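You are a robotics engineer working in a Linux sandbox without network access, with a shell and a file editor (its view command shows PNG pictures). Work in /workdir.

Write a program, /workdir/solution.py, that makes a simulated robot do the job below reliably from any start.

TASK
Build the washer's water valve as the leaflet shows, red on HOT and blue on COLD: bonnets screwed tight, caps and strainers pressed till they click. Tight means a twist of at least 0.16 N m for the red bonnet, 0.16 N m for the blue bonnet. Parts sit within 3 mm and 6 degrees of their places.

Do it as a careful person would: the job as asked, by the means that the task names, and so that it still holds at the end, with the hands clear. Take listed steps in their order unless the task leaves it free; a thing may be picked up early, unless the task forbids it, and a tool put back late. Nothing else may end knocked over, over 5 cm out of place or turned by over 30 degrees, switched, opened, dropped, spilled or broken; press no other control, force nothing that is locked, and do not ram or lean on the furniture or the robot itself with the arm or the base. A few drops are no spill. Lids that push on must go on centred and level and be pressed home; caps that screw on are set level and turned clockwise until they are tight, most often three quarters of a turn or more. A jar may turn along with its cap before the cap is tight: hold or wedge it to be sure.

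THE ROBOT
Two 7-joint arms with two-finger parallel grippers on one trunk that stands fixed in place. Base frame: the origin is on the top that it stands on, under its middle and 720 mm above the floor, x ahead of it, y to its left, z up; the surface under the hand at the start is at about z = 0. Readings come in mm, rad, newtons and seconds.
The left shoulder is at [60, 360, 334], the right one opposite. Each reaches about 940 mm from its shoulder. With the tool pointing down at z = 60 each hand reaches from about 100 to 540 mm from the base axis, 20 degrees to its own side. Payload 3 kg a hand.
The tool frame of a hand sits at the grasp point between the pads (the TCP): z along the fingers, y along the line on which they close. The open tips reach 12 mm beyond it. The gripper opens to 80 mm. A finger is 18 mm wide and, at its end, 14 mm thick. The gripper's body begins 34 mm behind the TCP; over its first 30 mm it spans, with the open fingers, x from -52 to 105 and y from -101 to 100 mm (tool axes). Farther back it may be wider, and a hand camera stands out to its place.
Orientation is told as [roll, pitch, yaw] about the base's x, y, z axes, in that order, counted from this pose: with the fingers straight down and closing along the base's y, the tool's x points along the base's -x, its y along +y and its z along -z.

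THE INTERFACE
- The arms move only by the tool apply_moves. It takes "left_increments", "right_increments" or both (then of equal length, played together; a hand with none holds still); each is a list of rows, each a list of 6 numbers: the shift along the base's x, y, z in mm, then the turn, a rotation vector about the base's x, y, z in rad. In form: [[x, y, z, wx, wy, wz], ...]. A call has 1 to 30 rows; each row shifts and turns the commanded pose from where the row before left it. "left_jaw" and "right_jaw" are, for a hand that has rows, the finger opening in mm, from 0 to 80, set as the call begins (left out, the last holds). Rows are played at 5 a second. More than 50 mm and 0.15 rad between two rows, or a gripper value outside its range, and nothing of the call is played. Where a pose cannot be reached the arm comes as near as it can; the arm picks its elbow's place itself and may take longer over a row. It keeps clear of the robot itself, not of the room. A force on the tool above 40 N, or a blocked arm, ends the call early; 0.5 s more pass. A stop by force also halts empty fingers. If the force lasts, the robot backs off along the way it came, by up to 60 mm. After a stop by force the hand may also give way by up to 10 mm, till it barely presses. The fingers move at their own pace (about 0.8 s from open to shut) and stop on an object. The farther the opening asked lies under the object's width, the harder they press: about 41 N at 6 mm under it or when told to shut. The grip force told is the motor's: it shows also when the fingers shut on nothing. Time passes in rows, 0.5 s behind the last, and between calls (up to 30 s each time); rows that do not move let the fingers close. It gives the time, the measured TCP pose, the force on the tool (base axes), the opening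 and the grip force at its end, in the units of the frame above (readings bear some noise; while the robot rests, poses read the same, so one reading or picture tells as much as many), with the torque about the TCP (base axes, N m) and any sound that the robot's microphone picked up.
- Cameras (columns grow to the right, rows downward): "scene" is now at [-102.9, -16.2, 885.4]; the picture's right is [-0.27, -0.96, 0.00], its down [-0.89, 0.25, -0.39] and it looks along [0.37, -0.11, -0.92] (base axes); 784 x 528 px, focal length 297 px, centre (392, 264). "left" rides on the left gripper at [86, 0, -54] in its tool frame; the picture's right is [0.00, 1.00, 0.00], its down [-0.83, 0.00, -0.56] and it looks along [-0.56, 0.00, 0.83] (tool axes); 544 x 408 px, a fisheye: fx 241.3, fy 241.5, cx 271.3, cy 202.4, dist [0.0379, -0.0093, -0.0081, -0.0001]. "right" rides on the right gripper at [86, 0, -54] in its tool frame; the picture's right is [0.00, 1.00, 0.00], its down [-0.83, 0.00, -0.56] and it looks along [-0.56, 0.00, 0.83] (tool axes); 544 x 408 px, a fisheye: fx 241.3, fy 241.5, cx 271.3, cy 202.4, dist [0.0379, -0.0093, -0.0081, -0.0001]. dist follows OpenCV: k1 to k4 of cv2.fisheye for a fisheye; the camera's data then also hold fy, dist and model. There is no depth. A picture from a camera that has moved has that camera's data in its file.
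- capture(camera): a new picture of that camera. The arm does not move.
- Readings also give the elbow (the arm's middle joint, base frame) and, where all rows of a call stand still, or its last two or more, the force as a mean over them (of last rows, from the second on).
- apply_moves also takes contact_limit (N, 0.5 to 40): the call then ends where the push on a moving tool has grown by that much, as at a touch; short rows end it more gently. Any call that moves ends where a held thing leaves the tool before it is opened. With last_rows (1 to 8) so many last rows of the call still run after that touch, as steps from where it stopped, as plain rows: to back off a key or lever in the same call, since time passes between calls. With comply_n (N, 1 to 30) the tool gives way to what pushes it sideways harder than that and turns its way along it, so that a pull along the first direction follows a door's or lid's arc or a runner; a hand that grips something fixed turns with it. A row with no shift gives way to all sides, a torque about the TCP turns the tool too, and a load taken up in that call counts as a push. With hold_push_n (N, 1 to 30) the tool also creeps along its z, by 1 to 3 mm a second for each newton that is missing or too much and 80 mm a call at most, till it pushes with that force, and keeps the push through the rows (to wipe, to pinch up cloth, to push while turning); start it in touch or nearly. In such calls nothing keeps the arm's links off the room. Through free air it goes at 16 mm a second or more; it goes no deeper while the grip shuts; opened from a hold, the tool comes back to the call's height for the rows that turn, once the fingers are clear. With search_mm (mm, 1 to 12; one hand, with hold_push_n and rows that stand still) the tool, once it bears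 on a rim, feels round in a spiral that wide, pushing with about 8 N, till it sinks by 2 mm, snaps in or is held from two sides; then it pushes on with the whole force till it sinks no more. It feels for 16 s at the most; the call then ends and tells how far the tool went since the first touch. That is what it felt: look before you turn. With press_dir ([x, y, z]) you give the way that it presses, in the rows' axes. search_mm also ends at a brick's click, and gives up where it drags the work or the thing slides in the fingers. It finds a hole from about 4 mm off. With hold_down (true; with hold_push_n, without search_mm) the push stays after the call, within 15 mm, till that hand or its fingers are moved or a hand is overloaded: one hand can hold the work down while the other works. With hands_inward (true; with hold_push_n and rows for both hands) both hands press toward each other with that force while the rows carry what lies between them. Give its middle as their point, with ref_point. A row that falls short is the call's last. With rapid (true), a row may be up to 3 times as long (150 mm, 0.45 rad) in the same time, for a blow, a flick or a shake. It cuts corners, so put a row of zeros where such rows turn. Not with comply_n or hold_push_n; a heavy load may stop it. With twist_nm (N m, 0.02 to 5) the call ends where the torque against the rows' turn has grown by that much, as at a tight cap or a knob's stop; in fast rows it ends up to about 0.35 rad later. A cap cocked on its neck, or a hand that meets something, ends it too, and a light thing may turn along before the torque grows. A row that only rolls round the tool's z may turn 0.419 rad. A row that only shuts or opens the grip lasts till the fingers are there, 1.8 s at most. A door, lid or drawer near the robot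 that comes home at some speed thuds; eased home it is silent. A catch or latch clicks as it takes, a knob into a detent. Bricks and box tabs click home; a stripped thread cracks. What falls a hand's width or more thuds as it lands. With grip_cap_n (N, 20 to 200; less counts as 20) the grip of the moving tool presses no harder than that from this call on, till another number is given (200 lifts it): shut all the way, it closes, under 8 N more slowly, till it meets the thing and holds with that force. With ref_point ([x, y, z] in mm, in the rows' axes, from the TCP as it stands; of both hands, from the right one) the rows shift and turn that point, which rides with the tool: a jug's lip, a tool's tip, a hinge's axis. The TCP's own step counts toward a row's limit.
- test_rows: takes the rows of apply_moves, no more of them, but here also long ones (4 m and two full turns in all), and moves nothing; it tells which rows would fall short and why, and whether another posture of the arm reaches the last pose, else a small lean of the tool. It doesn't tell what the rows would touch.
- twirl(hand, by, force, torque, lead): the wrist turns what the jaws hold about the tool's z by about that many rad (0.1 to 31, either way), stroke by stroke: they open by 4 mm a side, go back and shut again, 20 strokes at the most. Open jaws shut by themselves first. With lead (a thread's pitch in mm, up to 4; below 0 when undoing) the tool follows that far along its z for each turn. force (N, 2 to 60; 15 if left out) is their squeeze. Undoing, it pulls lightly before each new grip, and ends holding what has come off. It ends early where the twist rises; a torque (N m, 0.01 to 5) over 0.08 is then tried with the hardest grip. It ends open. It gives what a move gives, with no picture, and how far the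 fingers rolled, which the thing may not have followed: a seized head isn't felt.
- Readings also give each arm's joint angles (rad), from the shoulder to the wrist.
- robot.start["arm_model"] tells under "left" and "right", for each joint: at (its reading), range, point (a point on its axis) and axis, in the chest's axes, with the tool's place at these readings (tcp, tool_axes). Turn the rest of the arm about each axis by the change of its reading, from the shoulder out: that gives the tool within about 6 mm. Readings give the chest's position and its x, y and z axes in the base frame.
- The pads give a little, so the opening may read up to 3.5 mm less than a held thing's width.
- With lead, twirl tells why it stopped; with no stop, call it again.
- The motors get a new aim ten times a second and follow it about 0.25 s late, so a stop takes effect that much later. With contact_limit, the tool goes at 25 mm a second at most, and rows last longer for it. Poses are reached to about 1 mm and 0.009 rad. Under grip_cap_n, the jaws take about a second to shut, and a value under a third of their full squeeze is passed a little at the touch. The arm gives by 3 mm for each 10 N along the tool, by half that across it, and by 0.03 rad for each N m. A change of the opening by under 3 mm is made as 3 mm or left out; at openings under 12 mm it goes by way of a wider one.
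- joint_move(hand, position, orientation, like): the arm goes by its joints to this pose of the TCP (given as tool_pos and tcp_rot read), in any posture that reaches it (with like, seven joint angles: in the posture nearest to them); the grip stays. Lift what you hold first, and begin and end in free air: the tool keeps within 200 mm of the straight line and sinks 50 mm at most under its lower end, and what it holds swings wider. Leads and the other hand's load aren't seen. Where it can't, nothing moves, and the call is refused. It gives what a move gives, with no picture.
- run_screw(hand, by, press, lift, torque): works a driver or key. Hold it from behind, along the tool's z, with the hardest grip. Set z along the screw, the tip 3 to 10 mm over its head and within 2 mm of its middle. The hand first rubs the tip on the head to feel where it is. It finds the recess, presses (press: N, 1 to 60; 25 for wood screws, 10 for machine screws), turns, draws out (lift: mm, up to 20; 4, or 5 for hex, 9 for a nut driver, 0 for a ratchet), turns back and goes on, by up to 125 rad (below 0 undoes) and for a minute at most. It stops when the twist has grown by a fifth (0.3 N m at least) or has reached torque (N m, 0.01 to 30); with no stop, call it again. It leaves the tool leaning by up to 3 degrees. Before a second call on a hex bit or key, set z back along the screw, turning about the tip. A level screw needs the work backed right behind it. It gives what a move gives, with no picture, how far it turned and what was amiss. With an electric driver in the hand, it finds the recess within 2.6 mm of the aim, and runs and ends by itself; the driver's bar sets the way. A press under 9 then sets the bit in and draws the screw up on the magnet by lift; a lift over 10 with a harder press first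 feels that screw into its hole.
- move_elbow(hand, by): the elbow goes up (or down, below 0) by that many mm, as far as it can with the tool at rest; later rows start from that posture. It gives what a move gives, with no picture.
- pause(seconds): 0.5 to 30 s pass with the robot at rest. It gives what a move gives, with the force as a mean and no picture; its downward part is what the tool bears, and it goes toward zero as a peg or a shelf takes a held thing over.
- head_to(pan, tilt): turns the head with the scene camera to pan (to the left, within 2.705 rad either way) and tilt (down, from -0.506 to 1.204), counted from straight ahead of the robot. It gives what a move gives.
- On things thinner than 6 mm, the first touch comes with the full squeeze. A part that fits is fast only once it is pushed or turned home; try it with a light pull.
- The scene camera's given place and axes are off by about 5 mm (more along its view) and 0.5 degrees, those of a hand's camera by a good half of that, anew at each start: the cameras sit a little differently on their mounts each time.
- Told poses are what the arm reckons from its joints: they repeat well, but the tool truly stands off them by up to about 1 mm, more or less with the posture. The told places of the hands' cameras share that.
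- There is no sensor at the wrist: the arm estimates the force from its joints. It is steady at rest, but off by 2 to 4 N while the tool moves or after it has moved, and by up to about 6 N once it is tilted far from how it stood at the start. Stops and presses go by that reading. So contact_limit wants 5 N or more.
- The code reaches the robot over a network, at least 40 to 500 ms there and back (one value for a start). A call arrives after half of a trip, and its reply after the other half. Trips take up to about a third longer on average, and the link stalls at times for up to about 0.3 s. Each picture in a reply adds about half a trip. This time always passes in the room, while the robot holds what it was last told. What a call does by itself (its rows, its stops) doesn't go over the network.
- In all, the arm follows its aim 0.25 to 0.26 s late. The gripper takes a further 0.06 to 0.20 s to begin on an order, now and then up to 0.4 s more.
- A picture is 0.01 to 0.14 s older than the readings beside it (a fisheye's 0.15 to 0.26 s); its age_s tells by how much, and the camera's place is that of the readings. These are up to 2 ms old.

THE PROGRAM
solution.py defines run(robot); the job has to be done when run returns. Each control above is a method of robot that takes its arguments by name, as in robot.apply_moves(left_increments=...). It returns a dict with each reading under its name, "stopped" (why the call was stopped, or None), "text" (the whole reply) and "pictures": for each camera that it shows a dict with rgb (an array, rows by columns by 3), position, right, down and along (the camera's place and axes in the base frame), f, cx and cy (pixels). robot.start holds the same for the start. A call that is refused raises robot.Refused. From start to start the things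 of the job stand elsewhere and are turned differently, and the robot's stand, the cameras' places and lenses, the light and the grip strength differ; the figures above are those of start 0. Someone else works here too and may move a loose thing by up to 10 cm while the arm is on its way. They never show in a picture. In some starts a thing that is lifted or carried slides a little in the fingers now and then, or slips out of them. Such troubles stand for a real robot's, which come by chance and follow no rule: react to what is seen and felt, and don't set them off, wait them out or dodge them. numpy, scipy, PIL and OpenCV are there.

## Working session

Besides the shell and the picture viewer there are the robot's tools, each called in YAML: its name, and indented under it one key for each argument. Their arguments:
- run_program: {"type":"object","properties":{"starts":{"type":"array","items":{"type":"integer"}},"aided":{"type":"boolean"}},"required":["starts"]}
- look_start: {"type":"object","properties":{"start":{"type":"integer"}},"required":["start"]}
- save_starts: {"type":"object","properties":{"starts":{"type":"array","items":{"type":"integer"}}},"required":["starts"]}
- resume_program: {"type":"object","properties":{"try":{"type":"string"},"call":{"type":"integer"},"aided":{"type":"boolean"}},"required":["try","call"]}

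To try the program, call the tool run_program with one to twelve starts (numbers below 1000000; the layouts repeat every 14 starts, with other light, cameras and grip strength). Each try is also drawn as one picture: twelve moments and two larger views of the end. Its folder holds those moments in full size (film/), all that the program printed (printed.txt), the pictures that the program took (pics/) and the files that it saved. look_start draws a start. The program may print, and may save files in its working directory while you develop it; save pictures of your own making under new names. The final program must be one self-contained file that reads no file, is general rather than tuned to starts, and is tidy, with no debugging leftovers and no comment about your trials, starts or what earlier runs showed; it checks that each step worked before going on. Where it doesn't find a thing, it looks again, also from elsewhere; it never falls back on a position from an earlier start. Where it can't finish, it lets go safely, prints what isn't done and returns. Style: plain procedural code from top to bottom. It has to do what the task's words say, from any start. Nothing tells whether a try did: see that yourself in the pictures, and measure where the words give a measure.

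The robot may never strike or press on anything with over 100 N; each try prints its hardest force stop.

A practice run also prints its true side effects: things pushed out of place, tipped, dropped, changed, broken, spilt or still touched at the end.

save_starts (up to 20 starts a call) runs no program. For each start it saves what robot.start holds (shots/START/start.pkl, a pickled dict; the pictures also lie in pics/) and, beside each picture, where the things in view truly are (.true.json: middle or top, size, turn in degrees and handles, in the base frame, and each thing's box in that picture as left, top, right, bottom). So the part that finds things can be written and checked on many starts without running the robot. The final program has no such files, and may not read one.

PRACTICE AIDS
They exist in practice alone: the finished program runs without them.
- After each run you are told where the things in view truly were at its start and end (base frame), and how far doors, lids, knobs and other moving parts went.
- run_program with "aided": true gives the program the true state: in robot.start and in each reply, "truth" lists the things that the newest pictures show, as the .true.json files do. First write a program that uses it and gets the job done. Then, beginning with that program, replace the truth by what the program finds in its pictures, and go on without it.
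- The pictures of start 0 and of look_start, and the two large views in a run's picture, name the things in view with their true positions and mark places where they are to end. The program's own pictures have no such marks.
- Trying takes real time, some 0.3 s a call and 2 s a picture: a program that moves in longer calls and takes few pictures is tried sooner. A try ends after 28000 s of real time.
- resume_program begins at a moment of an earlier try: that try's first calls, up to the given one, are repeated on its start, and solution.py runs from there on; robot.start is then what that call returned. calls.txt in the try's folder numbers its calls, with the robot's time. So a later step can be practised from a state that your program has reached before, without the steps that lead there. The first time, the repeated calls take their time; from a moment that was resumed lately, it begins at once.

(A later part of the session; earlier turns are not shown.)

```bash
cd /workdir && cat src/60_find.py src/65_world.py
```

```text
# ---------------------------------------------------------------- finding things

COLOURS = {  # light, warmth and green as counted from the table's, and how much each of them varies
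    "table": ((-0.15, 0.02, 0), (0.45, 0.1, 0.06)), "black": ((-1.15, 0.28, 0), (0.75, 0.24, 0.09)),
    "cream": ((0.3, 0.43, 0.02), (0.45, 0.14, 0.06)), "white": ((0.35, 0.31, 0), (0.45, 0.14, 0.06)),
    "steel": ((0, 0.28, 0), (0.6, 0.16, 0.08)), "gauze": ((-0.4, 0.1, 0), (0.45, 0.16, 0.06)),
    "shine": ((0.1, 0.34, 0), (1.1, 0.2, 0.1)),
    "plate": ((0.1, 0.28, 0), (0.5, 0.1, 0.06)), "paper": ((0, 0.38, 0), (1.0, 0.25, 0.12)),
    "bore": ((-0.5, 0.52, 0.03), (0.7, 0.16, 0.06)), "wood": ((0, 0.92, 0.08), (0.7, 0.26, 0.09)),
    "yellow": ((-0.35, 1.1, 0.31), (0.7, 0.55, 0.18)), "red": ((-0.5, 1.25, -0.45), (1.25, 0.7, 0.28)),
    "blue": ((-0.6, -0.75, -0.09), (1.4, 0.5, 0.15))}
PARTS = ("diaphragm", "red bonnet", "blue bonnet", "plunger", "coil", "red cap", "blue cap", "strainer", "holder")


def likeness(colour, name):
    mean, spread = np.array(COLOURS[name], np.float32)
    return np.exp(-0.5 * ((((colour - mean) / spread) ** 2).sum(-1)) ** 2 / 2)


def find_table(view):
    """Keeps the table's pose and half size, and the wall along its far side."""
    warmth = view["colour"][..., 1]
    blue = ((warmth > -0.12) & (warmth < 0.15) & (view["colour"][..., 0] > -0.8) & ~view["hidden"]).astype(np.uint8)
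    _, labels, stats, _ = cv2.connectedComponentsWithStats(cv2.morphologyEx(blue, cv2.MORPH_OPEN, np.ones((7, 7))))
    large = 1 + np.flatnonzero(stats[1:, 4] > 0.08 * stats[1:, 4].max())
    points = on_level(view, view["pixels"][np.isin(labels, large)])[:, :2]
    middle, size, angle = cv2.minAreaRect(points.astype(np.float32))
    yaw = np.radians(angle) + np.pi / 2 * (size[0] < size[1])
    yaw += np.pi * (np.dot(middle, (-np.sin(yaw), np.cos(yaw))) < 0)
    S["table"], S["table_half"] = pose((*middle, 0), yaw * UP), np.array([max(size), min(size)]) / 2
    S["wall"] = np.r_[S["table"][:3, 1], S["table"][:3, 1] @ S["table"][:3, 3] + S["table_half"][1] + 10]


def on_table(points, inset):
    return (np.abs(apply(np.linalg.inv(S["table"]), points)[..., :2]) < S["table_half"] - inset).all(-1)


def table_grid(step, inset):
    x, y = (np.linspace(-half, half, int(2 * half / step) + 1) for half in S["table_half"] - inset)
    return apply(S["table"], np.dstack(np.meshgrid(x, y, [0.0])).reshape(-1, 3))


def covered(view, shape, spare):
    """The pixels that a shape covers, if it is grown by spare."""
    depth, _ = cast(grown(shape, spare), view["pose"][:3, 3], view["rays"])
    return cv2.resize((depth < np.inf).astype(np.uint8), view["hidden"].shape[::-1]) > 0


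def clear_pixels(view, shape):
    """The pixels that look steeply at the table, past the robot and the given shape."""
    ground = on_level(view, view["pixels"])
    steep = unit(view["pose"][:3, 3] - ground)[..., 2] > 0.33
    return steep & on_table(ground, 14) & ~view["hidden"] & ~covered(view, shape, view["blur"])


def make_patch(view, clear, middle, half, cell):
    """A square of the picture around a point, turned to face the camera; its cells are measured at that point."""
    eye = view["pose"][:3, 3]
    across = unit(np.cross(view["pose"][:3, 1], middle - eye))
    steps = cell * np.arange(-int(half / cell), int(half / cell) + 1)
    points = middle + np.dstack(np.meshgrid(steps, steps)) @ np.array([across, np.cross(unit(middle - eye), across)])
    pixels = project(view, points)
    colour, seen = sample(view["colour"], pixels), sample(clear.astype(np.float32), pixels)
    return {"middle": middle, "points": points, "cell": cell, "eye": eye, "colour": colour, "seen": seen,
            "table": likeness(colour, "table"), "gains": {}}


def gain_of(patch, names):
    """For each cell of a patch: how much better one of the named colours explains it than the table does."""
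    if names not in patch["gains"]:
        like = np.max([likeness(patch["colour"], name) for name in names.split(" or ")], 0)
        patch["gains"][names] = patch["seen"] * (1.1 * like - patch["table"] - 0.1)
    return patch["gains"][names]


def slid(thing, eye, point):
    """The thing moved along the table till its heart lies on the line from the eye through a point."""
    heart = heart_of(thing)
    goal = eye + (point - eye) * (heart[2] - eye[2]) / min(point[2] - eye[2], -1)
    return {"kind": thing["kind"], "pose": shifted(thing["pose"], (goal - heart) * (1, 1, 0))}


def match(patch, thing, reach, hiding=()):
    """Shifts a thing by up to reach from the patch's middle, to where it explains the picture best."""
    eye, n = patch["eye"], int(reach / patch["cell"])
    inner = np.s_[n:len(patch["seen"]) - n]
    shape = shape_of(slid(thing, eye, patch["middle"]))
    _, piece = cast(shape + shapes_of(hiding), eye, unit(patch["points"][inner, inner] - eye))
    piece[piece >= len(shape)] = -1
    names = np.array([p[3] for p in shape] + ["none"])[piece]
    gain = sum(cv2.matchTemplate(gain_of(patch, name), (names == name).astype(np.float32), cv2.TM_CCORR)
               for name in {p[3] for p in shape})
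    i, j = np.unravel_index(gain.argmax(), gain.shape)
    seen, table = (patch[key][i:i + len(piece), j:j + len(piece)] for key in ("seen", "table"))
    inside = piece >= 0
    rim = ~inside & (cv2.dilate(inside.astype(np.uint8), np.ones((3, 3)), iterations=int(9 / patch["cell"]) + 1) > 0)
    thing = slid(thing, eye, patch["points"][i + len(piece) // 2, j + len(piece) // 2])
    away = eye - heart_of(thing)
    return dict(thing, gain=gain[i, j] * (patch["cell"] / np.linalg.norm(patch["middle"] - eye)) ** 2,  # a solid angle
                fit=gain[i, j] / (seen[inside].sum() + 1),  # from -1 on bare table to 1 where all colours agree
                seen=seen[inside].sum() / (inside.sum() + 1),
                free=(seen * table)[rim].sum() / (rim.sum() + 1),  # the share of its outline that borders on table
                error=0.01 * (away @ away) / away[2] + 40 * (1 - seen[rim].sum() / max(rim.sum(), 1)))


def polished(view, clear, thing, size):
    """A thing turned and shifted in ever smaller steps to explain the picture best."""
    for turn in (0.26, 0.26, 0.13, 0.06) if has_heading(thing) else (0, 0):
        patch = make_patch(view, clear, heart_of(thing), 1.6 * size, size / 28)
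        thing = max((match(patch, dict(thing, pose=pose(turn=by * UP) @ thing["pose"]), 0.2 * size)
                     for by in {0, -turn, turn}), key=lambda thing: thing["gain"])
    return thing


def guesses(view, clear, seed, kinds, size):
    """The few things of about this size, standing or lying, that explain the picture near a seed best."""
    patch = make_patch(view, clear, seed, 2 * size, size / 24)
    tried = []
    for kind in kinds:
        shown = max(np.maximum(gain_of(patch, piece[3]), 0).sum() for piece in SHAPES[kind][:2]) * patch["cell"] ** 2
        for attitude in attitudes(kind) if shown > 30 or kind == "strainer" else ():
            things = [{"kind": kind, "pose": rest_pose(kind, seed, yaw, attitude)} for yaw in RING]
            found = [match(patch, thing, 0.6 * size) for thing in things[:12 if has_heading(things[0]) else 1]]
            tried.append(max(found, key=lambda thing: thing["gain"]))
    return [polished(view, clear, thing, size) for thing in sorted(tried, key=lambda thing: -thing["gain"])[:4]]


def best_thing(view, clear, seed, kinds, size):
    return max(guesses(view, clear, seed, kinds, size), default=None,
               key=lambda thing: thing["gain"] * (1 if is_upright(thing) else 0.9))


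def match_at(view, clear, thing, reach, hiding=()):
    """How well a thing explains the picture within reach of where it is thought to be."""
    return match(make_patch(view, clear, heart_of(thing), 60 + reach, 1.3), thing, reach, hiding)


def gains_along(patch, shape):
    """For each cell of a patch: the distance to a shape, and the gain of the colour that it shows there."""
    depth, piece = cast(shape, patch["eye"], unit(patch["points"] - patch["eye"]))
    gains = np.array([gain_of(patch, name) for name in [p[3] for p in shape] + ["table"]])
    return depth, np.take_along_axis(gains, piece[None], 0)[0]


def backdrop(view, middle):
    """A patch round a point, with what the valve and the table would show there."""
    patch = make_patch(view, ~view["hidden"], middle, 50, 0.7)
    patch["behind"] = gains_along(patch, shapes_of(S["fixed"]))
    return patch


def evidence(patch, thing):
    """For each cell that a part covers: how much better the part explains it than the backdrop does."""
    (depth, gain), (far, without) = gains_along(patch, shape_of(thing)), patch["behind"]
    return (gain - without)[depth < far]


def best_fit(view, thing, starts, spread, frame, others=()):
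    """Fits a part from several starting poses; gives the fit that agrees best with edges, colours and belief."""
    patch = backdrop(view, heart_of(thing))
    scale, fits = np.abs(evidence(patch, thing)).sum() + 1, []
    for start in starts:
        T, share = fit_thing(view, dict(thing, pose=start), spread, (4, 4, 3, 2, 2), frame, others)
        fits.append(dict(thing, pose=T, share=share))
    return max(fits, key=lambda fit: fit["share"] + evidence(patch, fit).sum() / scale
               - 0.02 * np.linalg.norm(heart_of(fit) - heart_of(thing)))


def spun(T, turns):
    return [T @ pose(turn=turn * UP) for turn in turns]


def sharpened(view, thing, others):
    """A loose part laid onto the picture's edges, with the share of its edges that is found."""
    spread = [2, 2, 0.2, 1e-3, 1e-3, 0.08 if has_heading(thing) else 1e-3]
    others = [t for t in others if t["kind"] != thing["kind"] or apart(t, thing) > 30]
    turns = (0, -0.1, 0.1, -0.2, 0.2) if thing["kind"] == "coil" and is_upright(thing) else [0]
    return best_fit(view, thing, spun(thing["pose"], turns), spread, pose(heart_of(thing)), others)


def fallen_plunger(view, clear, holder):
    """The plunger that lies on the holder or by it, or None; it shows as a bright bar with dark flanks."""
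    shine = clear * likeness(view["colour"], "shine") * (1 - likeness(view["colour"], "table"))
    shine = cv2.GaussianBlur(cv2.morphologyEx(shine, cv2.MORPH_OPEN, np.ones((4, 4))), (0, 0), 2.5)
    eye, best = apply(np.linalg.inv(holder["pose"]), view["pose"][:3, 3]), np.zeros(3)
    for steps in (np.mgrid[-160:161:4, -128:129:4, 0:3.1:0.157], np.mgrid[-4:5, -4:5, -0.12:0.13:0.03]):
        x, y, yaw = steps.reshape(3, -1) + best[:, None]
        middles = np.stack([x, y, np.where((np.abs(x) < 55) & (np.abs(y) < 20), 26.8, 4.8)], 1)
        axes = np.stack([np.cos(yaw), np.sin(yaw), 0 * yaw], 1)[:, None]
        points = middles[:, None] + axes * np.linspace(-25, 25, 7)[:, None]
        free = cast(SHAPES["holder"], eye, unit(points - eye))[0] > np.linalg.norm(points - eye, axis=2)
        pixels = project(view, apply(holder["pose"], [points + side * np.cross(axes, UP) for side in (0, -9, 9)]))
        columns, rows = np.moveaxis(pixels.round().astype(int).clip(0, np.array(shine.shape[::-1]) - 1), -1, 0)
        core, left, right = shine[rows, columns]
        broadside = np.linalg.norm(np.cross(unit(points - eye), axes), axis=2)
        score = (free * broadside * (core - np.maximum(left, right))).mean(1)
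        k = score.argmax()
        best = np.array([x[k], y[k], yaw[k]])
    T = holder["pose"] @ pose(middles[k], yaw[k] * UP) @ pose((-26, 0, 0), (0, np.pi / 2, 0))
    return {"kind": "plunger", "pose": T} if score[k] > 0.45 else None


def plungers_at(view, clear, holder):
    """The plungers that stand in the holder's holes, or have fallen by it; only a hand's camera can tell."""
    if view["camera"] not in HANDS:
        return []
    holder["pose"], _ = fit_thing(view, holder, [3, 3, 0.1, 1e-3, 1e-3, 0.06], (5, 3, 2), holder["pose"])
    fallen = fallen_plunger(view, clear, holder) if "plunger" in S["fell"] else None
    plungers = [{"kind": "plunger", "pose": holder["pose"] @ pose(hole)} for hole in HOLDER_HOLES]
    found = []
    for plunger in [fallen] + plungers if fallen else plungers:
        seen = match_at(view, clear, plunger, 4, [holder])
        if seen["fit"] > 0.15 and seen["seen"] > 0.5:
            found.append(dict(seen, **plunger))
            clear = clear & ~covered(view, shape_of(plunger), 2)
    return found


def is_plain(thing):
    """Whether a match can be believed; pale parts look like bits of the robot, so they have to stand free."""
    least_free = {"plunger": 0.7, "strainer": 0.5, "diaphragm": 0.4}.get(thing["kind"], 0.15)
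    return thing["fit"] > 0.3 and thing["seen"] > 0.35 and thing["free"] > least_free


def find_things(view, clear, kinds, size, middle, reach):
    """The things of these kinds within reach of a place, the plainest first."""
    clear, things = clear.copy(), []
    steps = np.arange(-reach, reach, size / 10)
    grid = np.dstack(np.meshgrid(middle[0] + steps, middle[1] + steps, [size / 3]))
    pixels = project(view, grid)
    left = sample(clear * (1 - likeness(view["colour"], "table")), pixels)
    for _ in range(30):
        heat = cv2.GaussianBlur(left, (0, 0), 1.6)
        if heat.max() < 0.25:
            break
        seed = grid.reshape(-1, 3)[heat.argmax()]
        thing = best_thing(view, clear, seed, kinds, size)
        if thing and is_plain(thing):
            group = [thing] + (plungers_at(view, clear, thing) if thing["kind"] == "holder" else [])
            things += group
            clear &= ~covered(view, shapes_of(group), view["blur"] / 2)
            left = left * sample(clear.astype(np.float32), pixels)
            if left.flat[heat.argmax()] < 0.1:
                continue
        left = left * (np.linalg.norm(grid - seed, axis=2) > 0.4 * size)
    return things


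# ---------------------------------------------------------------- keeping track of the things

def look(camera):
    note(S["robot"].pause(seconds=0.5))
    return make_view(camera, S["robot"].capture(camera=camera)["pictures"][camera])


def apart(a, b):
    return np.linalg.norm((middle_of(a) - middle_of(b))[:2])


def is_gone(view, clear, thing):
    """Whether the picture shows bare table where a thing was."""
    best = match_at(view, clear, thing, min(thing["error"], 12))
    return best["seen"] > 0.9 and best["fit"] < -0.5


def is_same(old, new):
    """Whether a new sighting stands for an older one; a holder also stands for the plungers that were in it."""
    if new["kind"] == "holder" and old["kind"] == "plunger":
        return is_upright(old) and apart(old, new) < 45
    if "holder" in (old["kind"], new["kind"]):
        return old["kind"] == new["kind"] and apart(old, new) < 70
    return apart(old, new) < 16 + min(old["error"] + new["error"], 16)


def loose_pixels(view):
    """The pixels that may show loose things."""
    return clear_pixels(view, shapes_of(S["fixed"]) + grown(shape_of(S["leaflet"]), 7) + held_shape())


def keep_ends(new, rivals):
    """A lying part whose ends look alike is taken to point as it did, or else away from where it fell."""
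    if new["kind"] in S["fell"] and family(new["kind"]) in ("plunger", "coil", "cap") and is_lying(new):
        ways = [old["pose"][:3, 2] for old in rivals if old["kind"] == new["kind"] and is_lying(old)]
        if (ways + [middle_of(new) - S["fell"][new["kind"]]])[0][:2] @ new["pose"][:2, 2] < 0:
            new["pose"] = end_for_end(new)


def update_things(view, middle, reach):
    """Brings the list of loose things in line with a picture, within reach of a place; gives what it shows."""
    clear = loose_pixels(view)
    kinds = [kind for kind in PARTS if sum(t["kind"] == kind for t in S["fixed"]) < (1 if " " in kind else 2)]
    seen = find_things(view, clear, kinds, 42, middle, reach)
    things = [old for old in S["loose"] if not is_gone(view, clear, old)]
    for new in seen:
        rivals = [old for old in things if is_same(old, new)]
        keep_ends(new, rivals)
        errors = [old["error"] for old in rivals if (old["kind"], new["kind"]) != ("plunger", "holder")]
        if all(new["error"] < error + 2 for error in errors):
            things = [old for old in things if not any(old is rival for rival in rivals)] + [new]
    S["loose"] = things
    return seen


def look_around(hand, reach=170):
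    """A picture from the hand, and the things that it shows near the fingers."""
    view = look(hand)
    return view, update_things(view, S["tool"][hand][:3, 3] + 40 * S["tool"][hand][:3, 2], reach)


def go_to_rest(hand):
    if not any(travel(hand, S["rest"][hand]) for _ in range(3)):
        raise Trouble(f"the {hand} arm finds no way to its resting place")


def park():
    if S["working"]:
        go_to_rest(S["working"])
    S["working"] = None


def approach(hand, tool, posture):
    """Goes to the posture above a tool pose, and tells whether it got there; if not, that pose is barred."""
    if S["working"] != hand:
        park()
    S["working"] = hand
    there = travel(hand, posture)
    if not there:
        S["barred"].append((hand, tool))
    return there


def go_above(hands, tools, jaw=80, height=1):
    """Takes one of the empty hands that high above the handiest of some poses; gives that pose, or None."""
    for hand in sorted(hands, key=lambda hand: hand != S["working"]):
        for _ in range(3):
            found = best_approaches(hand, surroundings(hand), tools, jaw, height, near_posture(hand), 1)
            if not found:
                break
            if approach(hand, *found[0][1:]):
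                return found[0][1]
    return None


def find_stage(view):
    """Finds the table, the leaflet and the valve in a scene picture; tells whether all are there."""
    find_table(view)
    known = []
    for kind, size in (("leaflet", 330), ("valve", 120)):
        found = find_things(view, clear_pixels(view, shapes_of(known)), [kind], size, S["table"][:3, 3], 750)
        found = [thing for thing in found if thing["fit"] > 0.5]
        if not found:
            return False
        known.append(max(found, key=lambda thing: thing["gain"]))
    leaflet, valve = known
    leaflet["pose"], _ = fit_thing(view, leaflet, [8, 8, 0.1, 1e-3, 1e-3, 0.04], (4, 3, 2), leaflet["pose"])
    S.update(leaflet=leaflet, fixed=[valve], middle=valve["pose"][:3, 3])
    return True


def calibrate_hand(hand):
    """Looks at the valve from several sides to learn the camera's true place; gives the pictures and the valve."""
    valve, views = S["fixed"][0]["pose"], []
    for turn in (0, 0.8):
        for yaw in turn + np.arange(4) * np.pi / 2:
            tools = [valve @ pose((0, -25, 0)) @ tool_pose((0, 0, 125), yaw, lean) @ pose((-25, 0, 0))
                     for lean in (0, 0.25, -0.25, 0.4)]
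            if go_above([hand], tools) is not None:
                views.append(look(hand))
        if len(views) < 2:
            continue
        seen = [best_thing(view, clear_pixels(view, shape_of(S["leaflet"])), valve[:3, 3], ["valve"], 90)
                for view in views]
        offsets = [np.r_[t["pose"][:3, 3] - valve[:3, 3], turn_between(valve, t["pose"])] for t in seen if t]
        mount, fitted, share = calibrate(views, nudged(valve, np.median(offsets or [np.zeros(6)], 0)))
        if share > 0.6:
            S["mount"][hand] = mount
            return [dict(view, pose=view["told"] @ mount) for view in views], fitted
    raise Trouble(f"the {hand} camera does not make out the valve")


def survey():
    """Finds all things, parks the arms and calibrates the cameras on the valve."""
    first = make_view("scene", S["robot"].start["pictures"]["scene"])
    for pan in (0, 0.4, -0.4, None):
        if find_stage(first):
            break
        if pan is None:
            raise Trouble("the valve or the leaflet is not to be seen")
        note(S["robot"].head_to(pan=pan, tilt=1.15))
        first = look("scene")
    S["builder"] = "left" if S["middle"][1] < 0 else "right"
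    S["rest"] = {hand: resting_posture(hand) for hand in HANDS}
    for hand in HANDS:
        slide(hand, shifted(S["tool"][hand], max(355 - S["tool"][hand][2, 3], 0) * UP), jaw=80)
    for hand in (other(S["builder"]), S["builder"]):
        go_to_rest(hand)
    second = look("scene")
    find_stage(second)
    views, _ = calibrate_hand(other(S["builder"]))
    more, valve = calibrate_hand(S["builder"])
    shift = valve[:3, 3] - S["middle"]
    S["mount"]["scene"] = np.linalg.inv(second["told"]) @ shifted(second["told"], shift)
    S["fixed"][0]["pose"], S["middle"], S["lost at"] = valve, valve[:3, 3], valve[:3, 3]
    S["leaflet"]["pose"], S["table"] = shifted(S["leaflet"]["pose"], shift), shifted(S["table"], shift)
    for view in (first, second):
        update_things(dict(view, pose=shifted(view["pose"], shift)), S["table"][:3, 3], 750)
    for view in views + more:
        update_things(view, S["middle"], 330)


def known(kind):
    """The loose things of a kind, the surest and nearest first."""
    things = [thing for thing in S["loose"] if thing["kind"] == kind]
    return sorted(things, key=lambda t: np.linalg.norm(middle_of(t) - S["middle"]) + 10 * t["error"] - 500 * t["fit"])


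def look_at(spot):
    """Looks at a place from above, each time from another side."""
    tool = go_above(HANDS, [tool_pose((spot[0], spot[1], 150), yaw) for yaw in SPINS[::2]])
    if tool is not None:
        S["barred"] += [(S["working"], T) for T in spun(tool, (-0.5, 0, 0.5))]
        look_around(S["working"], 260)


def search(kind):
    """Looks for a part: at likely places, then with the scene camera, then from above all over the table."""
    likely = [middle_of(thing) for thing in S["loose"] if (thing["kind"] == "holder" and kind == "plunger")
              or (thing["kind"] in ("strainer", "diaphragm") and thing["error"] > 8 and thing["fit"] < 0.7)]
    for spot in [S["lost at"]] * 2 * (kind in S["fell"]) + likely:
        if not known(kind):
            look_at(spot)
    if not known(kind):
        park()
        update_things(look("scene"), S["table"][:3, 3], 750)
    for spot in sorted(table_grid(190, 110), key=lambda spot: np.linalg.norm(spot - S["lost at"])):
        if not known(kind):
            look_at(spot)
    if not known(kind):
        raise Trouble(f"no {kind} is to be found")
```

```bash
cd /workdir && cat src/70_choose.py src/80_handle.py
```

```text
# ---------------------------------------------------------------- choosing grips and places

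GRIPS = {  # how far along its axis a part is held standing and lying, how deep the fingers reach, and their openings
    "diaphragm": (21.7, 10, 12, 30, 46), "bonnet": (42, 43, 12, 36, 62), "plunger": (53, 45, 2.5, 30, 72),
    "coil": (32, 36, 6, 54, 54), "cap": (22, 20, 12, 46, 46), "strainer": (30, 31.5, 12, 32, 42)}
SITES = {  # a part's place along y and its height when home; how far above that it hovers, enters, comes to rest
    "diaphragm": (0, 43, 33, 7, 0), "bonnet": (0, 42, 42, 13, 7), "plunger": (0, 61, 57, 41, 15),
    "coil": (0, 58, 72, 56, 0), "cap": (0, 93, 39, 21, 1.5), "strainer": (INLET_Y, 28, 47, 13, 1.5)}
SPINS = np.radians(np.arange(0, 360, 15))
LEANS = (0, 0.25, -0.25, 0.45, -0.45, 0.65, 0.8)
LIFT = 76.0


def is_askew(in_hand):
    """Whether the fingers meet a part neither across its axis nor end to end, and so turn it as they shut."""
    return 0.2 < abs(in_hand[1, 2]) < 0.98


def opening(kind, in_hand):
    """How wide the jaws open round a part that lies so in the tool's frame: wider across its foot, or end to end."""
    at_foot, endwise = np.linalg.inv(in_hand)[2, 3] < 18, abs(in_hand[1, 2]) >= 0.98
    return GRIPS[family(kind)][4 if at_foot != endwise else 3] + 12 * is_askew(in_hand)


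def fitters(kind):
    """The hands that may fit a part; only the builder, the farther arm, has room to screw."""
    return [S["builder"], other(S["builder"])][:1 if family(kind) == "bonnet" else 2]


def tip_depth(lean):
    """How far the fingers' lowest corner lies under the tool's point."""
    return 12 * np.cos(lean) + 9 * abs(np.sin(lean))


def grips_on(thing, leans, along=None, yaws=(0, np.pi)):
    """The tool poses in which the fingers hold a part across its axis."""
    T, (standing, lying, depth, _, _) = thing["pose"], GRIPS[family(thing["kind"])]
    if is_lying(thing):
        x, y, z = apply(T, (0, 0, along or (lying if tilt_of(T) < 2 else min(lying, 13))))
        return [tool_pose((x, y, max(z - depth, 2.5) + tip_depth(lean)), np.arctan2(T[1, 2], T[0, 2]) + yaw, lean)
                for lean in leans for yaw in yaws]
    T = T if is_upright(thing) else end_for_end(thing)
    yaws = SPINS[np.abs(np.sin(SPINS)) > 0.8] if thing["kind"] == "coil" and not along else SPINS
    return [T @ tool_pose((0, 0, (along or standing) - 12 + tip_depth(lean)), yaw, lean)
            for lean in leans for yaw in yaws]


def reaching_grips_on(thing, back, along=None, yaws=(0, np.pi)):
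    """Grips at the steepest slants, drawn back so that the fingers' very ends hold a part in a tight corner."""
    return [shifted(tool, up * UP - back * unit(tool[:3, 2] * (1, 1, 0)))
            for tool in grips_on(thing, (-0.45, -0.62, 0.8, 0.95, 1.02), along, yaws) for up in {0, 8.5 - back}]


def grip_groups(thing):
    """Groups of grips that do to move a part to a better place, the surest first."""
    kind, middle = family(thing["kind"]), middle_height(thing["kind"])
    groups = [grips_on(thing, LEANS[:3]), grips_on(thing, LEANS[3:])]
    if kind == "bonnet" and is_lying(thing):  # by its ring
        pinch = pose((-22, 0, 9), (0, np.pi / 2, 0))
        groups += [[T for lean in (0, 0.35, -0.35, 0.6, -0.6)
                    for T in spun(thing["pose"] @ pose(turn=lean * UP) @ pinch, (np.pi / 2, -np.pi / 2))],
                   grips_on(thing, LEANS, 9)]
    if kind in ("plunger", "coil", "cap") and is_lying(thing):  # end to end
        tools = grips_on(thing, LEANS[:3], middle, (np.pi / 2, -np.pi / 2))
        groups.append([tool @ pose((side, 0, 0)) for tool in tools for side in (0, 8.5, -8.5)])
    groups.append(reaching_grips_on(thing, 5))
    if kind == "coil" and is_upright(thing):  # above its terminals
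        groups += [grips_on(thing, LEANS, 37.5), reaching_grips_on(thing, 5, 37.5)]
    if is_lying(thing):  # askew
        yaws = SPINS[np.abs(np.sin(2 * SPINS)) > 0.4]
        for along in {"bonnet": (49, 9), "plunger": (26, 45, 7)}.get(kind, [middle]):
            groups.append(grips_on(thing, LEANS, along, yaws) + reaching_grips_on(thing, 5, along, yaws))
    return groups + [reaching_grips_on(thing, 8.5)]


def is_barred(hand, tool):
    return any(np.linalg.norm((tool - barred)[:3, 3]) < 30 and np.linalg.norm(turn_between(tool, barred)) < 0.3
               for barred_hand, barred in S["barred"] if barred_hand == hand)


def best_approaches(hand, around, tools, jaw, height, near, enough=3):
    """(cost, tool pose, posture that high above it) for some of the poses that the hand can come straight down to."""
    balls = carried(np.array(tools), hand_balls(jaw))
    spare = hand_spare(around, balls)
    for z in np.linspace(0, height, 4)[1:]:
        if (spare > 0).any():
            spare[spare > 0] = np.minimum(spare[spare > 0], hand_spare(around, balls[spare > 0] + (0, 0, z, 0)))
    here = link_poses(hand, near)[0, 8]
    turns = np.array([np.linalg.norm(turn_between(here, tool)) for tool in tools])
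    leans = np.arccos(np.minimum([-tool[2, 2] for tool in tools], 1))
    guess = 0.1 * turns + 2 * (leans - leans.min()) + 0.08 * np.maximum(8 - spare, 0)
    found = []
    for k in np.argsort(guess):
        if spare[k] > 0 and len(found) < enough and not is_barred(hand, tools[k]):
            best = best_posture(hand, around, [shifted(tools[k], height * UP), tools[k]], near)
            if best:
                found.append((guess[k] + best[0], tools[k], best[1]))
    return sorted(found, key=lambda f: f[0])


def near_posture(hand):
    return S["joints"][hand] if S["working"] == hand else S["rest"][hand]


def picks(hand, thing, tools, ignore, enough=3):
    if not tools:
        return []
    in_hand = np.linalg.inv(tools[0]) @ thing["pose"]
    around = surroundings(hand, () if is_askew(in_hand) else ignore)
    return best_approaches(hand, around, tools, opening(thing["kind"], in_hand), LIFT, near_posture(hand), enough)


def is_in_view(kind, in_hand):
    """Whether the hand's camera can tell how a part is turned; for a coil it has to face the terminals."""
    return kind != "coil" or in_hand[0, 1] > 0


def ways_home(hand, in_hand, enough):
    """The approaches that bring the part in work home, as the hand holds it."""
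    kind, home = S["home"]["kind"], S["home"]["pose"]
    steepest = {"plunger": 0.89, "bonnet": 0.08}.get(family(kind), 0.2)
    if hand not in fitters(kind) or -in_hand[2, 2] < np.cos(steepest) or not is_in_view(kind, in_hand):
        return []
    tools = [T @ np.linalg.inv(in_hand) for T in spun(home, [0] if kind == "coil" else SPINS)]
    return best_approaches(hand, surroundings(hand), tools, opening(kind, in_hand), SITES[family(kind)][2],
                           near_posture(hand), enough)


def can_fit(hand, in_hand):
    key = hand, tuple(in_hand[:3, 1 if S["home"]["kind"] == "coil" else 2:3].round(2).flat)
    if key not in S["can fit"]:
        S["can fit"][key] = bool(ways_home(hand, in_hand, 1))
    return S["can fit"][key]


def fitting_picks(hand, thing, ignore, enough=3):
    """Picks that lead straight home; a plunger, which stands badly on the table, may be held at a slant."""
    is_aslant = abs(np.sin(2 * tilt_of(thing["pose"]))) > 0.2
    for lean in () if is_aslant else LEANS + (0.88,) if thing["kind"] == "plunger" else [0]:
        tools = [tool for tool in grips_on(thing, [lean]) if can_fit(hand, np.linalg.inv(tool) @ thing["pose"])]
        found = picks(hand, thing, tools, ignore, enough)
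        if found:
            return found
    return []


def righted(thing, tool):
    """The most upright attitude in which the hand, by leaning, can set a part down after this grip."""
    in_hand = np.linalg.inv(tool) @ thing["pose"]
    tools = [tool_pose((0, 0, 0), 0, lean) for lean in np.linspace(-0.8, 1.1, 20)]
    balls = carried(np.array(tools), hand_balls(0))
    return min((T @ in_hand for T, lowest in zip(tools, (balls[..., 2] - balls[..., 3]).min(1))
                if lowest + reach_along(placed(T @ in_hand, SHAPES[thing["kind"]]), -UP) > 1.2 or T is tools[8]),
               key=tilt_of)


def righting_picks(hand, thing, ignore, enough=3):
    """Picks after which a lying part can be stood up, or one on its head be laid down."""
    if is_upright(thing) or thing["kind"] == "plunger":
        return []
    most = tilt_of(thing["pose"]) - 1.1 if tilt_of(thing["pose"]) > 2 else 0.38
    tools = [tool for tool in grips_on(thing, (0.8, 0.7, -0.5, -0.4)) if tilt_of(righted(thing, tool)) < most]
    return picks(hand, thing, tools, ignore, enough)


def can_go_on(hand, thing, ignore):
    return any(fitting_picks(h, thing, ignore, 1) or righting_picks(h, thing, ignore, 1)
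               for h in dict.fromkeys([hand, S["builder"]]))


def free_spots(thing):
    """Places on the table with room for a part, the best first."""
    spots = table_grid(32, 65)
    spots = spots[np.linalg.norm(spots - S["middle"], axis=1) < 420]
    balls = np.c_[spots + 15 * UP, np.full(len(spots), 30)][:, None]
    around = surroundings(S["builder"], [thing])
    gap = np.min([shape_gap(balls, around["shape"]), room_gap(balls) - 25, ball_gap(balls, around["robot"]) - 20], 0)
    cost = (np.linalg.norm(spots - S["middle"], axis=1) - 5 * gap
            + 0.3 * np.linalg.norm(spots - thing["pose"][:3, 3], axis=1))
    return [spots[k] for k in np.argsort(cost) if gap[k] > 10]


def best_put(hand, thing, in_hand, attitude, near, anywhere=False):
    """(tool pose, posture above it, the part afterwards) to set a part down for its next step, or None."""
    kind, around, jaw = thing["kind"], surroundings(hand, [thing]), opening(thing["kind"], in_hand)
    best, least = None, np.inf
    for rank, spot in enumerate(free_spots(thing)[:100]):
        if least < 1.2 + 0.04 * rank:
            break
        after = {"kind": kind, "pose": rest_pose(kind, spot, 0, settled(kind, attitude))}
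        if not (anywhere or has_heading(after) or can_go_on(hand, after, [thing])):
            continue
        tools = [rest_pose(kind, spot, yaw, attitude) @ np.linalg.inv(in_hand) for yaw in SPINS]
        for cost, tool, posture in best_approaches(hand, around, tools, jaw, LIFT, near, 8 if is_lying(after) else 4):
            after = {"kind": kind, "pose": rest_pose(kind, spot, 0, settled(kind, tool @ in_hand))}
            if cost + 0.02 * rank < least and (anywhere or can_go_on(hand, after, [thing])):
                best, least = (tool, posture, after), cost + 0.02 * rank
    return best


def next_step(thing):
    """(hand, tool pose, posture above it, attitude in which to set the part down or None to fit it), or None."""
    hands = sorted(HANDS, key=lambda hand: hand != S["builder"])
    for hand in hands:
        for _, tool, posture in fitting_picks(hand, thing, [thing]):
            return hand, tool, posture, None
        for _, tool, posture in righting_picks(hand, thing, [thing]):
            if best_put(hand, thing, np.linalg.inv(tool) @ thing["pose"], righted(thing, tool), posture):
                return hand, tool, posture, righted(thing, tool)
    attitude = settled(thing["kind"], thing["pose"])
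    for tools in grip_groups(thing):
        for hand in hands:
            for _, tool, posture in picks(hand, thing, tools, [thing]):
                if best_put(hand, thing, np.linalg.inv(tool) @ thing["pose"], attitude, posture):
                    return hand, tool, posture, attitude
    return None


# ---------------------------------------------------------------- taking parts and setting them down

def forget(thing):
    S["loose"] = [t for t in S["loose"] if t is not thing]


def has_room(around, tool, jaw):
    """Whether the hand can still come straight down to a pose, now that the things around it are seen afresh."""
    balls = carried(np.array([shifted(tool, z * UP) for z in (0, 20, 40)]), hand_balls(jaw))
    return shape_gap(balls, around["shape"]).min() > 0.5


def lower(hand, tool, beyond):
    """Goes gently down till the hand touches something, or is that far under a pose; gives the height left."""
    way = S["tool"][hand][2, 3] - tool[2, 3] + beyond
    if way > 0.5:
        slide(hand, shifted(aim_of(hand), -way * UP), step=2.5, contact_limit=6)
    return S["tool"][hand][2, 3] - tool[2, 3]


def is_hollow(view, cap):
    """Whether a standing cap shows its dark bore."""
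    top = middle_of(cap) + middle_height(cap["kind"]) * UP
    bore, rim = (sample(view["colour"][..., 0], project(view, ring_edge(*top, r)[:, :3])).mean() for r in (4, 10.4))
    return bore < rim - 0.3


def look_closely(hand, thing):
    """A part as the hand's camera shows it now, or None; its former pose is tried along with the fresh sighting."""
    view, seen = look_around(hand)
    kind = thing["kind"]
    rivals = [new for new in seen if new["kind"] == kind and apart(new, thing) < 45]
    if kind != "plunger":
        clear = loose_pixels(view)
        more = guesses(view, clear, heart_of(thing), [kind], 42) if kind in S["fell"] else []
        rivals += [new for new in more + [polished(view, clear, thing, 42)] if is_plain(new)]
    others = S["fixed"] + S["loose"]
    now = max((sharpened(view, rival, others) for rival in rivals), key=lambda t: t["share"] * t["gain"], default=None)
    if now is None and kind == "plunger":  # its steel may mirror the table, and show by its edges alone
        now = next((t for t in [sharpened(view, thing, others)] if t["share"] > 0.6), None)
    forget(thing)
    if now is None:
        S["lost at"] = middle_of(thing)
        return None
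    if family(kind) == "cap" and not is_lying(now) and is_hollow(view, now) == is_upright(now):
        now["pose"] = end_for_end(now)
    axis = now["pose"][:3, 2]
    if kind != "coil" and axis @ thing["pose"][:3, 2] > 0.9:  # a round part is taken to have kept its spin
        now["pose"] = now["pose"] @ pose(turn=(turn_between(now["pose"], thing["pose"]) @ axis) * UP)
    S["loose"] = [old for old in S["loose"] if not is_same(old, now)] + [now]
    return now


def grip(hand, thing, tool):
    """Comes straight down on a part and shuts the fingers on it."""
    kind, in_hand = thing["kind"], np.linalg.inv(tool) @ thing["pose"]
    jaw = opening(kind, in_hand)
    narrowest, widest = (3, jaw - 6) if is_askew(in_hand) else (jaw - 27, jaw - 14)
    set_jaw(hand, jaw)
    slide(hand, shifted(tool, 45 * UP))
    slide(hand, tool, contact_limit=8)
    arrived = miss(hand, tool) < 3
    if arrived:
        set_jaw(hand, 0)
    if not narrowest < S["jaw"][hand] < widest:
        set_jaw(hand, jaw)
        S["barred"].append((hand, tool))
        S["lost at"] = middle_of(thing)
        raise Trouble(f"the fingers do not feel the {kind} where it was seen" if arrived
                      else f"the hand is stopped on its way down to the {kind}")
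    forget(thing)
    S["held"] = {"kind": kind, "pose": in_hand, "attitude": settled(kind, thing["pose"])}


def pick(hand, thing, tool, posture):
    """Looks at a part from above, grips it and lifts it; tells False if things no longer stand as planned."""
    now = look_closely(hand, thing) if approach(hand, tool, posture) else None
    if now is None or apart(now, thing) > 14 or np.linalg.norm(turn_between(thing["pose"], now["pose"])) > 0.3:
        return False
    in_hand = np.linalg.inv(tool) @ thing["pose"]
    tool = now["pose"] @ np.linalg.inv(in_hand)
    if not has_room(surroundings(hand, [now]), tool, opening(now["kind"], in_hand)):
        return False
    grip(hand, now, tool)
    rise(hand)
    return True


def measure_hold(hand, view):
    """Brings the held part's pose in the hand up to date; it may have slid down between the fingers."""
    check_hold(hand)
    tool, held = S["tool"][hand], S["held"]
    before = dict(held, pose=tool @ held["pose"])
    starts = [shifted(before["pose"], -drop * UP) for drop in np.arange(0, 10, 1.5)]
    after = best_fit(view, before, starts, [0.5, 0.6, 1, 0.005, 0.02, 1e-3], tool)
    held["pose"] = np.linalg.inv(tool) @ after["pose"]


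def let_go(hand):
    """Opens the fingers, and lifts them clear."""
    check_hold(hand)
    set_jaw(hand, opening(S["held"]["kind"], S["held"]["pose"]))
    S["held"] = None
    rise(hand)
    set_jaw(hand, 80)


def put(hand, attitude):
    """Sets the held part down on a free place of the table."""
    held, kind = S["held"], S["held"]["kind"]
    for _ in range(5):
        thing = dict(held, pose=S["tool"][hand] @ held["pose"])
        plan = (best_put(hand, thing, held["pose"], attitude, S["joints"][hand])
                or best_put(hand, thing, held["pose"], attitude, S["joints"][hand], anywhere=True))
        if plan is None:
            break
        tool, posture, after = plan
        place = tool @ held["pose"]
        if not approach(hand, tool, posture):
            continue
        measure_hold(hand, look_around(hand)[0])
        tool, around = place @ np.linalg.inv(held["pose"]), surroundings(hand)
        load = carried(tool[None], load_balls(hand))
        if has_room(around, tool, opening(kind, held["pose"])) and shape_gap(load, around["shape"]) > 5:
            slide(hand, shifted(tool, 14 * UP))
            if lower(hand, tool, 6) > 9:
                S["barred"].append((hand, tool))
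                rise(hand)
                continue
            let_go(hand)
            S["loose"].append(dict(after, error=12.0, fit=1.0))
            look_around(hand)
            return
    raise Trouble(f"there is no place to set the {kind} down")


def first_step(kind):
    for thing in known(kind):
        step = next_step(thing)
        if step:
            return thing, step
    S["loose"], S["barred"] = [thing for thing in S["loose"] if thing["kind"] != kind], []
    raise Trouble(f"no hand can get at the {kind}")


def fetch(kind):
    """Brings a part into a hand that can fit it, by way of the table and the other hand where needed."""
    for _ in range(14):
        if not known(kind):
            search(kind)
        thing, (hand, tool, posture, attitude) = first_step(kind)
        if pick(hand, thing, tool, posture):
            if attitude is None:
                return
            put(hand, attitude)
    raise Trouble(f"the {kind} does not come to hand")
```

```bash
cd /workdir && cat src/85_fit.py src/90_run.py dev/trace.py dev/inject.py; cat /tmp/mc1.txt
```

```text
# ---------------------------------------------------------------- fitting parts to the valve

TIGHT = 0.22  # N m, with a margin over the 0.16 asked for
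PITCH = 2.0


def bring_above(hand, attempt):
    """Carries the held part over its site and looks at both; gives the tool's pose for the part being home."""
    held, valve = S["held"], S["fixed"][0]["pose"]
    for _ in range(4):
        found = ways_home(hand, held["pose"], 3 + attempt)
        if not found:
            break
        _, tool, posture = found[attempt % len(found)]
        if approach(hand, tool, posture):
            place, view = np.linalg.inv(valve) @ tool @ held["pose"], look(hand)
            measure_hold(hand, view)
            return fit_valve(view, valve) @ place @ np.linalg.inv(held["pose"])
    put(hand, held["attitude"])
    raise Trouble(f"the hand has no room to fit the {held['kind']} as it holds it")


def insert(hand, kind, tool):
    """Lowers the held part till it rests in its site, feeling round where it meets a rim."""
    _, _, _, entry, rest = SITES[family(kind)]
    slide(hand, shifted(tool, (entry + 5) * UP))
    for _ in range(3):
        left = lower(hand, tool, 3)
        check_hold(hand)
        if left < rest + 2.5:
            return
        play(hand, np.zeros((5, 6)), hold_push_n=8, search_mm=4, press_dir=[0, 0, -1])
    raise Trouble(f"the {kind} does not go in")


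def press(hand, kind):
    for force in (12, 18, 24, 30):
        if not S["clicked"]:
            play(hand, np.zeros((8, 6)), hold_push_n=force, press_dir=[0, 0, -1])
    if not S["clicked"]:
        raise Trouble(f"the {kind} does not click")


def screw(hand, kind):
    """Turns the bonnet till the twist shows it tight; one that binds early is taken off again."""
    turned = 0.0
    for _ in range(4):
        reply = note(S["robot"].twirl(hand=hand, by=12, force=30, torque=TIGHT, lead=PITCH))
        turned += reply["fingers rolled"]
        if reply["stopped"]:
            break
    if turned > 12 and "twist" in str(reply["stopped"]):
        return
    note(S["robot"].twirl(hand=hand, by=-min(turned + 3, 30), force=40, lead=-PITCH))
    set_jaw(hand, 0)
    raise Trouble(f"the {kind} does not screw down")


def seen_on_site(view):
    """The part in work as a picture shows it on its site, or None."""
    home = S["home"]
    patch = backdrop(view, heart_of(home))
    heights = range(0, min(SITES[family(home["kind"])][3], 21) + 1, 3)
    _, thing = max(((z, dict(home, pose=shifted(home["pose"], z * UP))) for z in heights),
                   key=lambda guess: evidence(patch, guess[1]).sum() * (1 - 0.02 * guess[0]))
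    if home["kind"] == "coil":
        thing = max((dict(home, pose=T) for T in spun(thing["pose"], SPINS)), key=lambda t: evidence(patch, t).sum())
        starts = spun(thing["pose"], np.linspace(-0.21, 0.21, 7))
        thing = best_fit(view, thing, starts, [1, 1, 1, 1e-3, 1e-3, 0.1], thing["pose"], S["fixed"])
    gains = evidence(patch, thing)
    return thing if gains.sum() > -0.15 * np.abs(gains).sum() else None


def look_at_site():
    """Looks at the site of the part in work, for a coil from the terminals' side; gives the part there, or None."""
    kind, T = S["home"]["kind"], S["home"]["pose"]
    tools = [tool for tool in grips_on(S["home"], [0]) if is_in_view(kind, np.linalg.inv(tool) @ T)]
    if go_above(fitters(kind), tools, 40, SITES[family(kind)][2]) is None:
        raise Trouble(f"no hand gets above the place for the {kind}")
    return seen_on_site(look(S["working"]))


def fit_part(attempt):
    """Takes the held part home, and makes sure of it: by the twist, by the click, or else by a look."""
    hand, kind = S["working"], S["held"]["kind"]
    tool = bring_above(hand, attempt)
    S["clicked"] = False
    insert(hand, kind, tool)
    if family(kind) == "bonnet":
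        screw(hand, kind)
    if family(kind) in ("cap", "strainer"):
        press(hand, kind)
    let_go(hand)
    if kind in ("diaphragm", "plunger", "coil"):
        thing = look_at_site()
        if thing is None or abs(turn_between(thing["pose"], S["home"]["pose"])[2]) > 0.055:
            raise Trouble(f"the {kind} does not sit right")


def recover():
    """Lifts the hand clear after a mishap; an empty hand looks around, and takes up a part that lies on the site."""
    hand = S["working"]
    if hand:
        rise(hand)
    if hand is None or S["held"]:
        return
    set_jaw(hand, 80)
    look_around(hand, 300)
    thing = look_at_site()
    if thing:
        kind = thing["kind"]
        tools = [tool for tool in grips_on(thing, [0]) if can_fit(S["working"], np.linalg.inv(tool) @ thing["pose"])]
        tool = go_above([S["working"]], tools or grips_on(thing, [0]), opening(kind, DOWN), LIFT)
        if tool is None:
            raise Trouble(f"no hand can get at the {kind} on the valve")
        grip(S["working"], thing, tool)
        rise(S["working"])


def install(kind, colour):
    y, z = SITES[family(kind)][:2]
    S["home"] = {"kind": kind, "pose": S["fixed"][0]["pose"] @ pose((SEAT_X[colour], y, z))}
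    for attempt in range(10):
        S["can fit"] = {}
        try:
            if attempt:
                recover()
            if S["held"] is None:
                fetch(kind)
            fit_part(attempt)
            S["fixed"].append(S["home"])
            return
        except Trouble as trouble:
            print(f"{trouble}; trying again")
    raise Trouble(f"the {kind} could not be fitted")


# ---------------------------------------------------------------- the job

def withdraw():
    """Puts down what a hand still holds, and takes the arm out of the way."""
    hand, S["barred"] = S["working"], []
    if hand:
        rise(hand)
        if S["held"]:
            put(hand, S["held"]["attitude"])
        set_jaw(hand, 80)
        park()


def run(robot):
    S.clear()
    S.update(robot=robot, joints={}, tool={}, aim={}, jaw={}, mount={}, fixed=[], loose=[], held=None, working=None,
             clicked=False, ceiling=0.0, barred=[], fell={}, came={hand: [] for hand in HANDS})
    note(robot.start)
    steps = [(f"{colour} {part}" if part in ("bonnet", "cap") else part, colour)
             for part in ("diaphragm", "bonnet", "plunger", "coil", "cap", "strainer") for colour in SEAT_X]
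    try:
        survey()
        while steps:
            install(*steps[0])
            steps.pop(0)
        print("The valve is built.")
    except (Trouble, robot.Refused) as trouble:
        print(f"Stopped: {trouble}.")
        print("Not done:", ", ".join(f"{family(kind)} on the {colour} side" for kind, colour in steps))
    try:
        withdraw()
    except (Trouble, robot.Refused) as trouble:
        print(f"The hands are not put away: {trouble}.")


# ======== development logging only
import pickle, time, traceback
np.set_printoptions(precision=1,suppress=True,linewidth=250)
def heading(T): return np.arctan2(-T[0, 1], T[1, 1])
_N={'black diaphragm':'diaphragm','steel plunger':'plunger','solenoid coil':'coil','red coil cap':'red cap','blue coil cap':'blue cap','inlet strainer':'strainer','plunger holder':'holder'}
_D={'truth':[],'clock':0,'calls':0,'looks':[]}
_f=open('log.txt','w'); _LIMIT=1900
def _log(*a): print(f"[{_D['calls']:3d} {_D['clock']:4.0f}s]",*a,file=_f,flush=True)
def _true(kind,p):
    c=[t for t in _D['truth'] if _N.get(t['name'],t['name'])==kind]
    if not c: return 'no truth'
    t=min(c,key=lambda t:np.linalg.norm(np.array(t['centre'])-p)); m=np.array(t['centre'],float)
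    if kind=='coil': m=m-6.5*(pose(turn=np.radians(t['yaw'])*UP)@pose(turn=(0,np.radians(t['tilt']),0)))[:3,1]
    return f"true-est {m-p} tilt {t['tilt']} yaw {t['yaw']}"
class _Spy:
    def __init__(s,r): s.r=r; s.start=r.start; s.Refused=r.Refused
    def __getattr__(s,name):
        def call(**k):
            try: r=getattr(s.r,name)(**k)
            except s.Refused as e: _log('REFUSED',name,e,np.round(k.get('like',0),2).tolist()); raise
            if _D['clock']>_LIMIT: raise SystemExit
            _D['calls']+=1; _D['clock']=r.get('clock',_D['clock'])
            if name=='capture':
                tr=r.get('truth',[]); _D['truth']=tr.get('things',tr) if isinstance(tr,dict) else tr
                import copy; _D['looks'].append(copy.deepcopy(dict({x:S.get(x) for x in S if x!='robot'},camera=k['camera'],call=_D['calls'],truth=_D['truth'])))
            h=k.get('hand') or ('left' if 'left_increments' in k else 'right' if 'right_increments' in k else None)
            st=str(r.get('stopped'))
            if h and (name=='twirl' or 'hold_push_n' in k or r.get('heard') or (st!='None' and 'as much as was asked' not in st)):
                _log('    ',name,{a:b for a,b in k.items() if 'increments' not in a and a not in('like','orientation','position','hand','press_dir')},np.array(r[h+'_tool_pos']),'F',r[h+'_ft_force'],'w',r[h+'_grip_width'],st.split(';')[0][-90:],{a:b for a,b in r.items() if not a.startswith(('left_','right_','chest','head','text','clock','stopped','pictures','truth'))})
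            return r
        return call
def _wrap(name,before=None,after=None):
    f=globals()[name]
    def g(*a,**k):
        t0=time.process_time(); b=before(*a) if before else None
        r=f(*a,**k)
        if after: after(r,b,time.process_time()-t0,*a)
        return r
    globals()[name]=g
def _fit(t,b,dt,view,thing,st,sp,fr,*a):
    T=t['pose']
    _log('    fit',thing['kind'],'moved',(T[:3,3]-thing['pose'][:3,3])@fr[:3,:3],np.degrees(turn_between(thing['pose'],T)@fr[:3,:3]),f"share {t['share']:.2f}",_true(t['kind'],middle_of(t)),f"est yaw {np.degrees(heading(T)):.0f} tilt {np.degrees(tilt_of(T)):.0f}")
_wrap('best_fit',None,_fit)
_wrap('fit_valve',None,lambda r,b,dt,v,V:_log('    valve',r[:3,3]-V[:3,3],np.degrees(turn_between(V,r))))
_wrap('seen_on_site',None,lambda r,b,dt,v:_log('    on site',r and (r['pose']-S['home']['pose'])[:3,3],_true(S['home']['kind'],middle_of(S['home']))))
_wrap('travel',None,lambda r,b,dt,h,q:r or _log('TRAVEL FAILED',h,q.round(2).tolist(),'at',S['joints'][h].round(2).tolist(),f'cpu {dt:.0f}'))
_wrap('calibrate',None,lambda r,b,dt,v,V:_log('calibrate',len(v),r[0][:3,3],r[1][:3,3],f'{np.degrees(heading(r[1])):.2f} {r[2]:.2f}'))
_wrap('survey',None,lambda r,b,dt:_log('survey',f'{dt:.0f}s',[(t['kind'],middle_of(t)[:2].round().tolist(),round(t['error'])) for t in S['loose']]))
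_wrap('pick',lambda h,t,tool,q:_log('  pick',t['kind'],h,tool[:3,3],f'lean {np.arcsin(tool[2,0]):.2f} tilt {tilt_of(t["pose"]):.2f}'),lambda r,b,dt,h,*a:_log('  picked' if r else '  NOT AS PLANNED','w',S['jaw'][h]))
_wrap('put',lambda h,T:_log('  put',h,f'{tilt_of(T):.2f}'),lambda r,b,dt,h,*a:_log('  was put',S['tool'][h][:3,3],f'cpu {dt:.0f}s'))
_wrap('lower',None,lambda r,b,dt,h,tool,by:_log('    lower',S['tool'][h][:3,3]-tool[:3,3]))
_wrap('search',lambda k:_log('SEARCH',k))
_wrap('recover',lambda *a:_log('RECOVER'))
_wrap('install',lambda *a:_log('install',*a))
_wrap('fit_part',lambda *a:_log('  fit_part',S['working'],'(helper)'*(S['working']!=S['builder']),*a))
_print=print
def print(*a,**k):
    _print(*a,**k)
    if 'file' not in k: _log('PRINT',*a)
_run=run
def run(robot):
    try: _run(_Spy(robot))
    except SystemExit: _log('TOO LONG')
    except Exception: _log(traceback.format_exc()); raise
    finally: _log('end cpu',time.process_time()); pickle.dump(_D['looks'],open('looks.pkl','wb'))

# ======== development only: let parts slip on purpose
_INJ={'done':set()}
_grip=grip
def grip(hand,thing,tool):
    _grip(hand,thing,tool)
    kind=thing['kind']; key=(kind,len(S['fixed']))
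    red=apply(np.linalg.inv(S['fixed'][0]['pose']),S['home']['pose'][:3,3])[0]<0
    if key in _INJ['done'] or family(kind)=='bonnet' or not (red or kind in ('plunger','coil')): return
    _INJ['done'].add(key); rng=_INJ.setdefault('rng',np.random.default_rng(int(abs(S['middle'][0])*1e4)))
    a=rng.uniform(0,2*np.pi); t=rng.uniform(0.5,1)*{'plunger':0.12,'coil':0.6}.get(kind,0.5)
    slide(hand,shifted(aim_of(hand),rng.uniform(55,70)*UP),step=15)
    slide(hand,nudged(aim_of(hand),np.r_[rng.uniform(-3,3,2),0,t*np.cos(a),t*np.sin(a),0]))
    set_jaw(hand,S['jaw'][hand]+14); S['robot'].pause(seconds=1)
    slide(hand,nudged(aim_of(hand),np.r_[0,0,0,-t*np.cos(a),-t*np.sin(a),0])); set_jaw(hand,0)
    _log('DROPPED',kind,f'{t:.2f}')
_install=install
def install(*a):
    try: _install(*a)
    except Trouble as e:
        _log('FAILED',a,e); _print('FAILED',a,e); S['barred']=[]
        if S['held']: put(S['working'],S['held']['attitude'])
_LIMIT=2800
0 diaphr:B-14>-14/t0 B-0; diaphr:h-0; red bo:B-23>63/t21[18s] B-0; blue b:B0>0/t107 B-23>63/t21 B-0; plunge:B-0; plunge:B14; coil:B-26>-26/t0 B-0; coil:B-0; red ca:B-0; blue c:B-0; strain:B-14>-14/t0 B-0; strain:B-0 29s
1 diaphr:B-0; diaphr:h-0; red bo:B-29>63/t15[11s] B-0; blue b:h-23>63/t21 B0; plunge:B-0; plunge:B-0; coil:B26>26/t0 B-0; coil:h-0>-0/t0[11s] B-0; red ca:B-0; blue c:B-0; strain:h-0; strain:h-0 34s
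2 diaphr:B-0; diaphr:B-14>-14/t0 B-0; red bo:B-23>63/t21 B-0; blue b:B46>-46/t15[13s] B-0; plunge:B-0; plunge:B-0; coil:h-0>-0/t0[13s] B-0; coil:B14>14/t0 B-0; red ca:B-0; blue c:B-0; strain:h37>37/t0 h0; strain:B-0 47s
```

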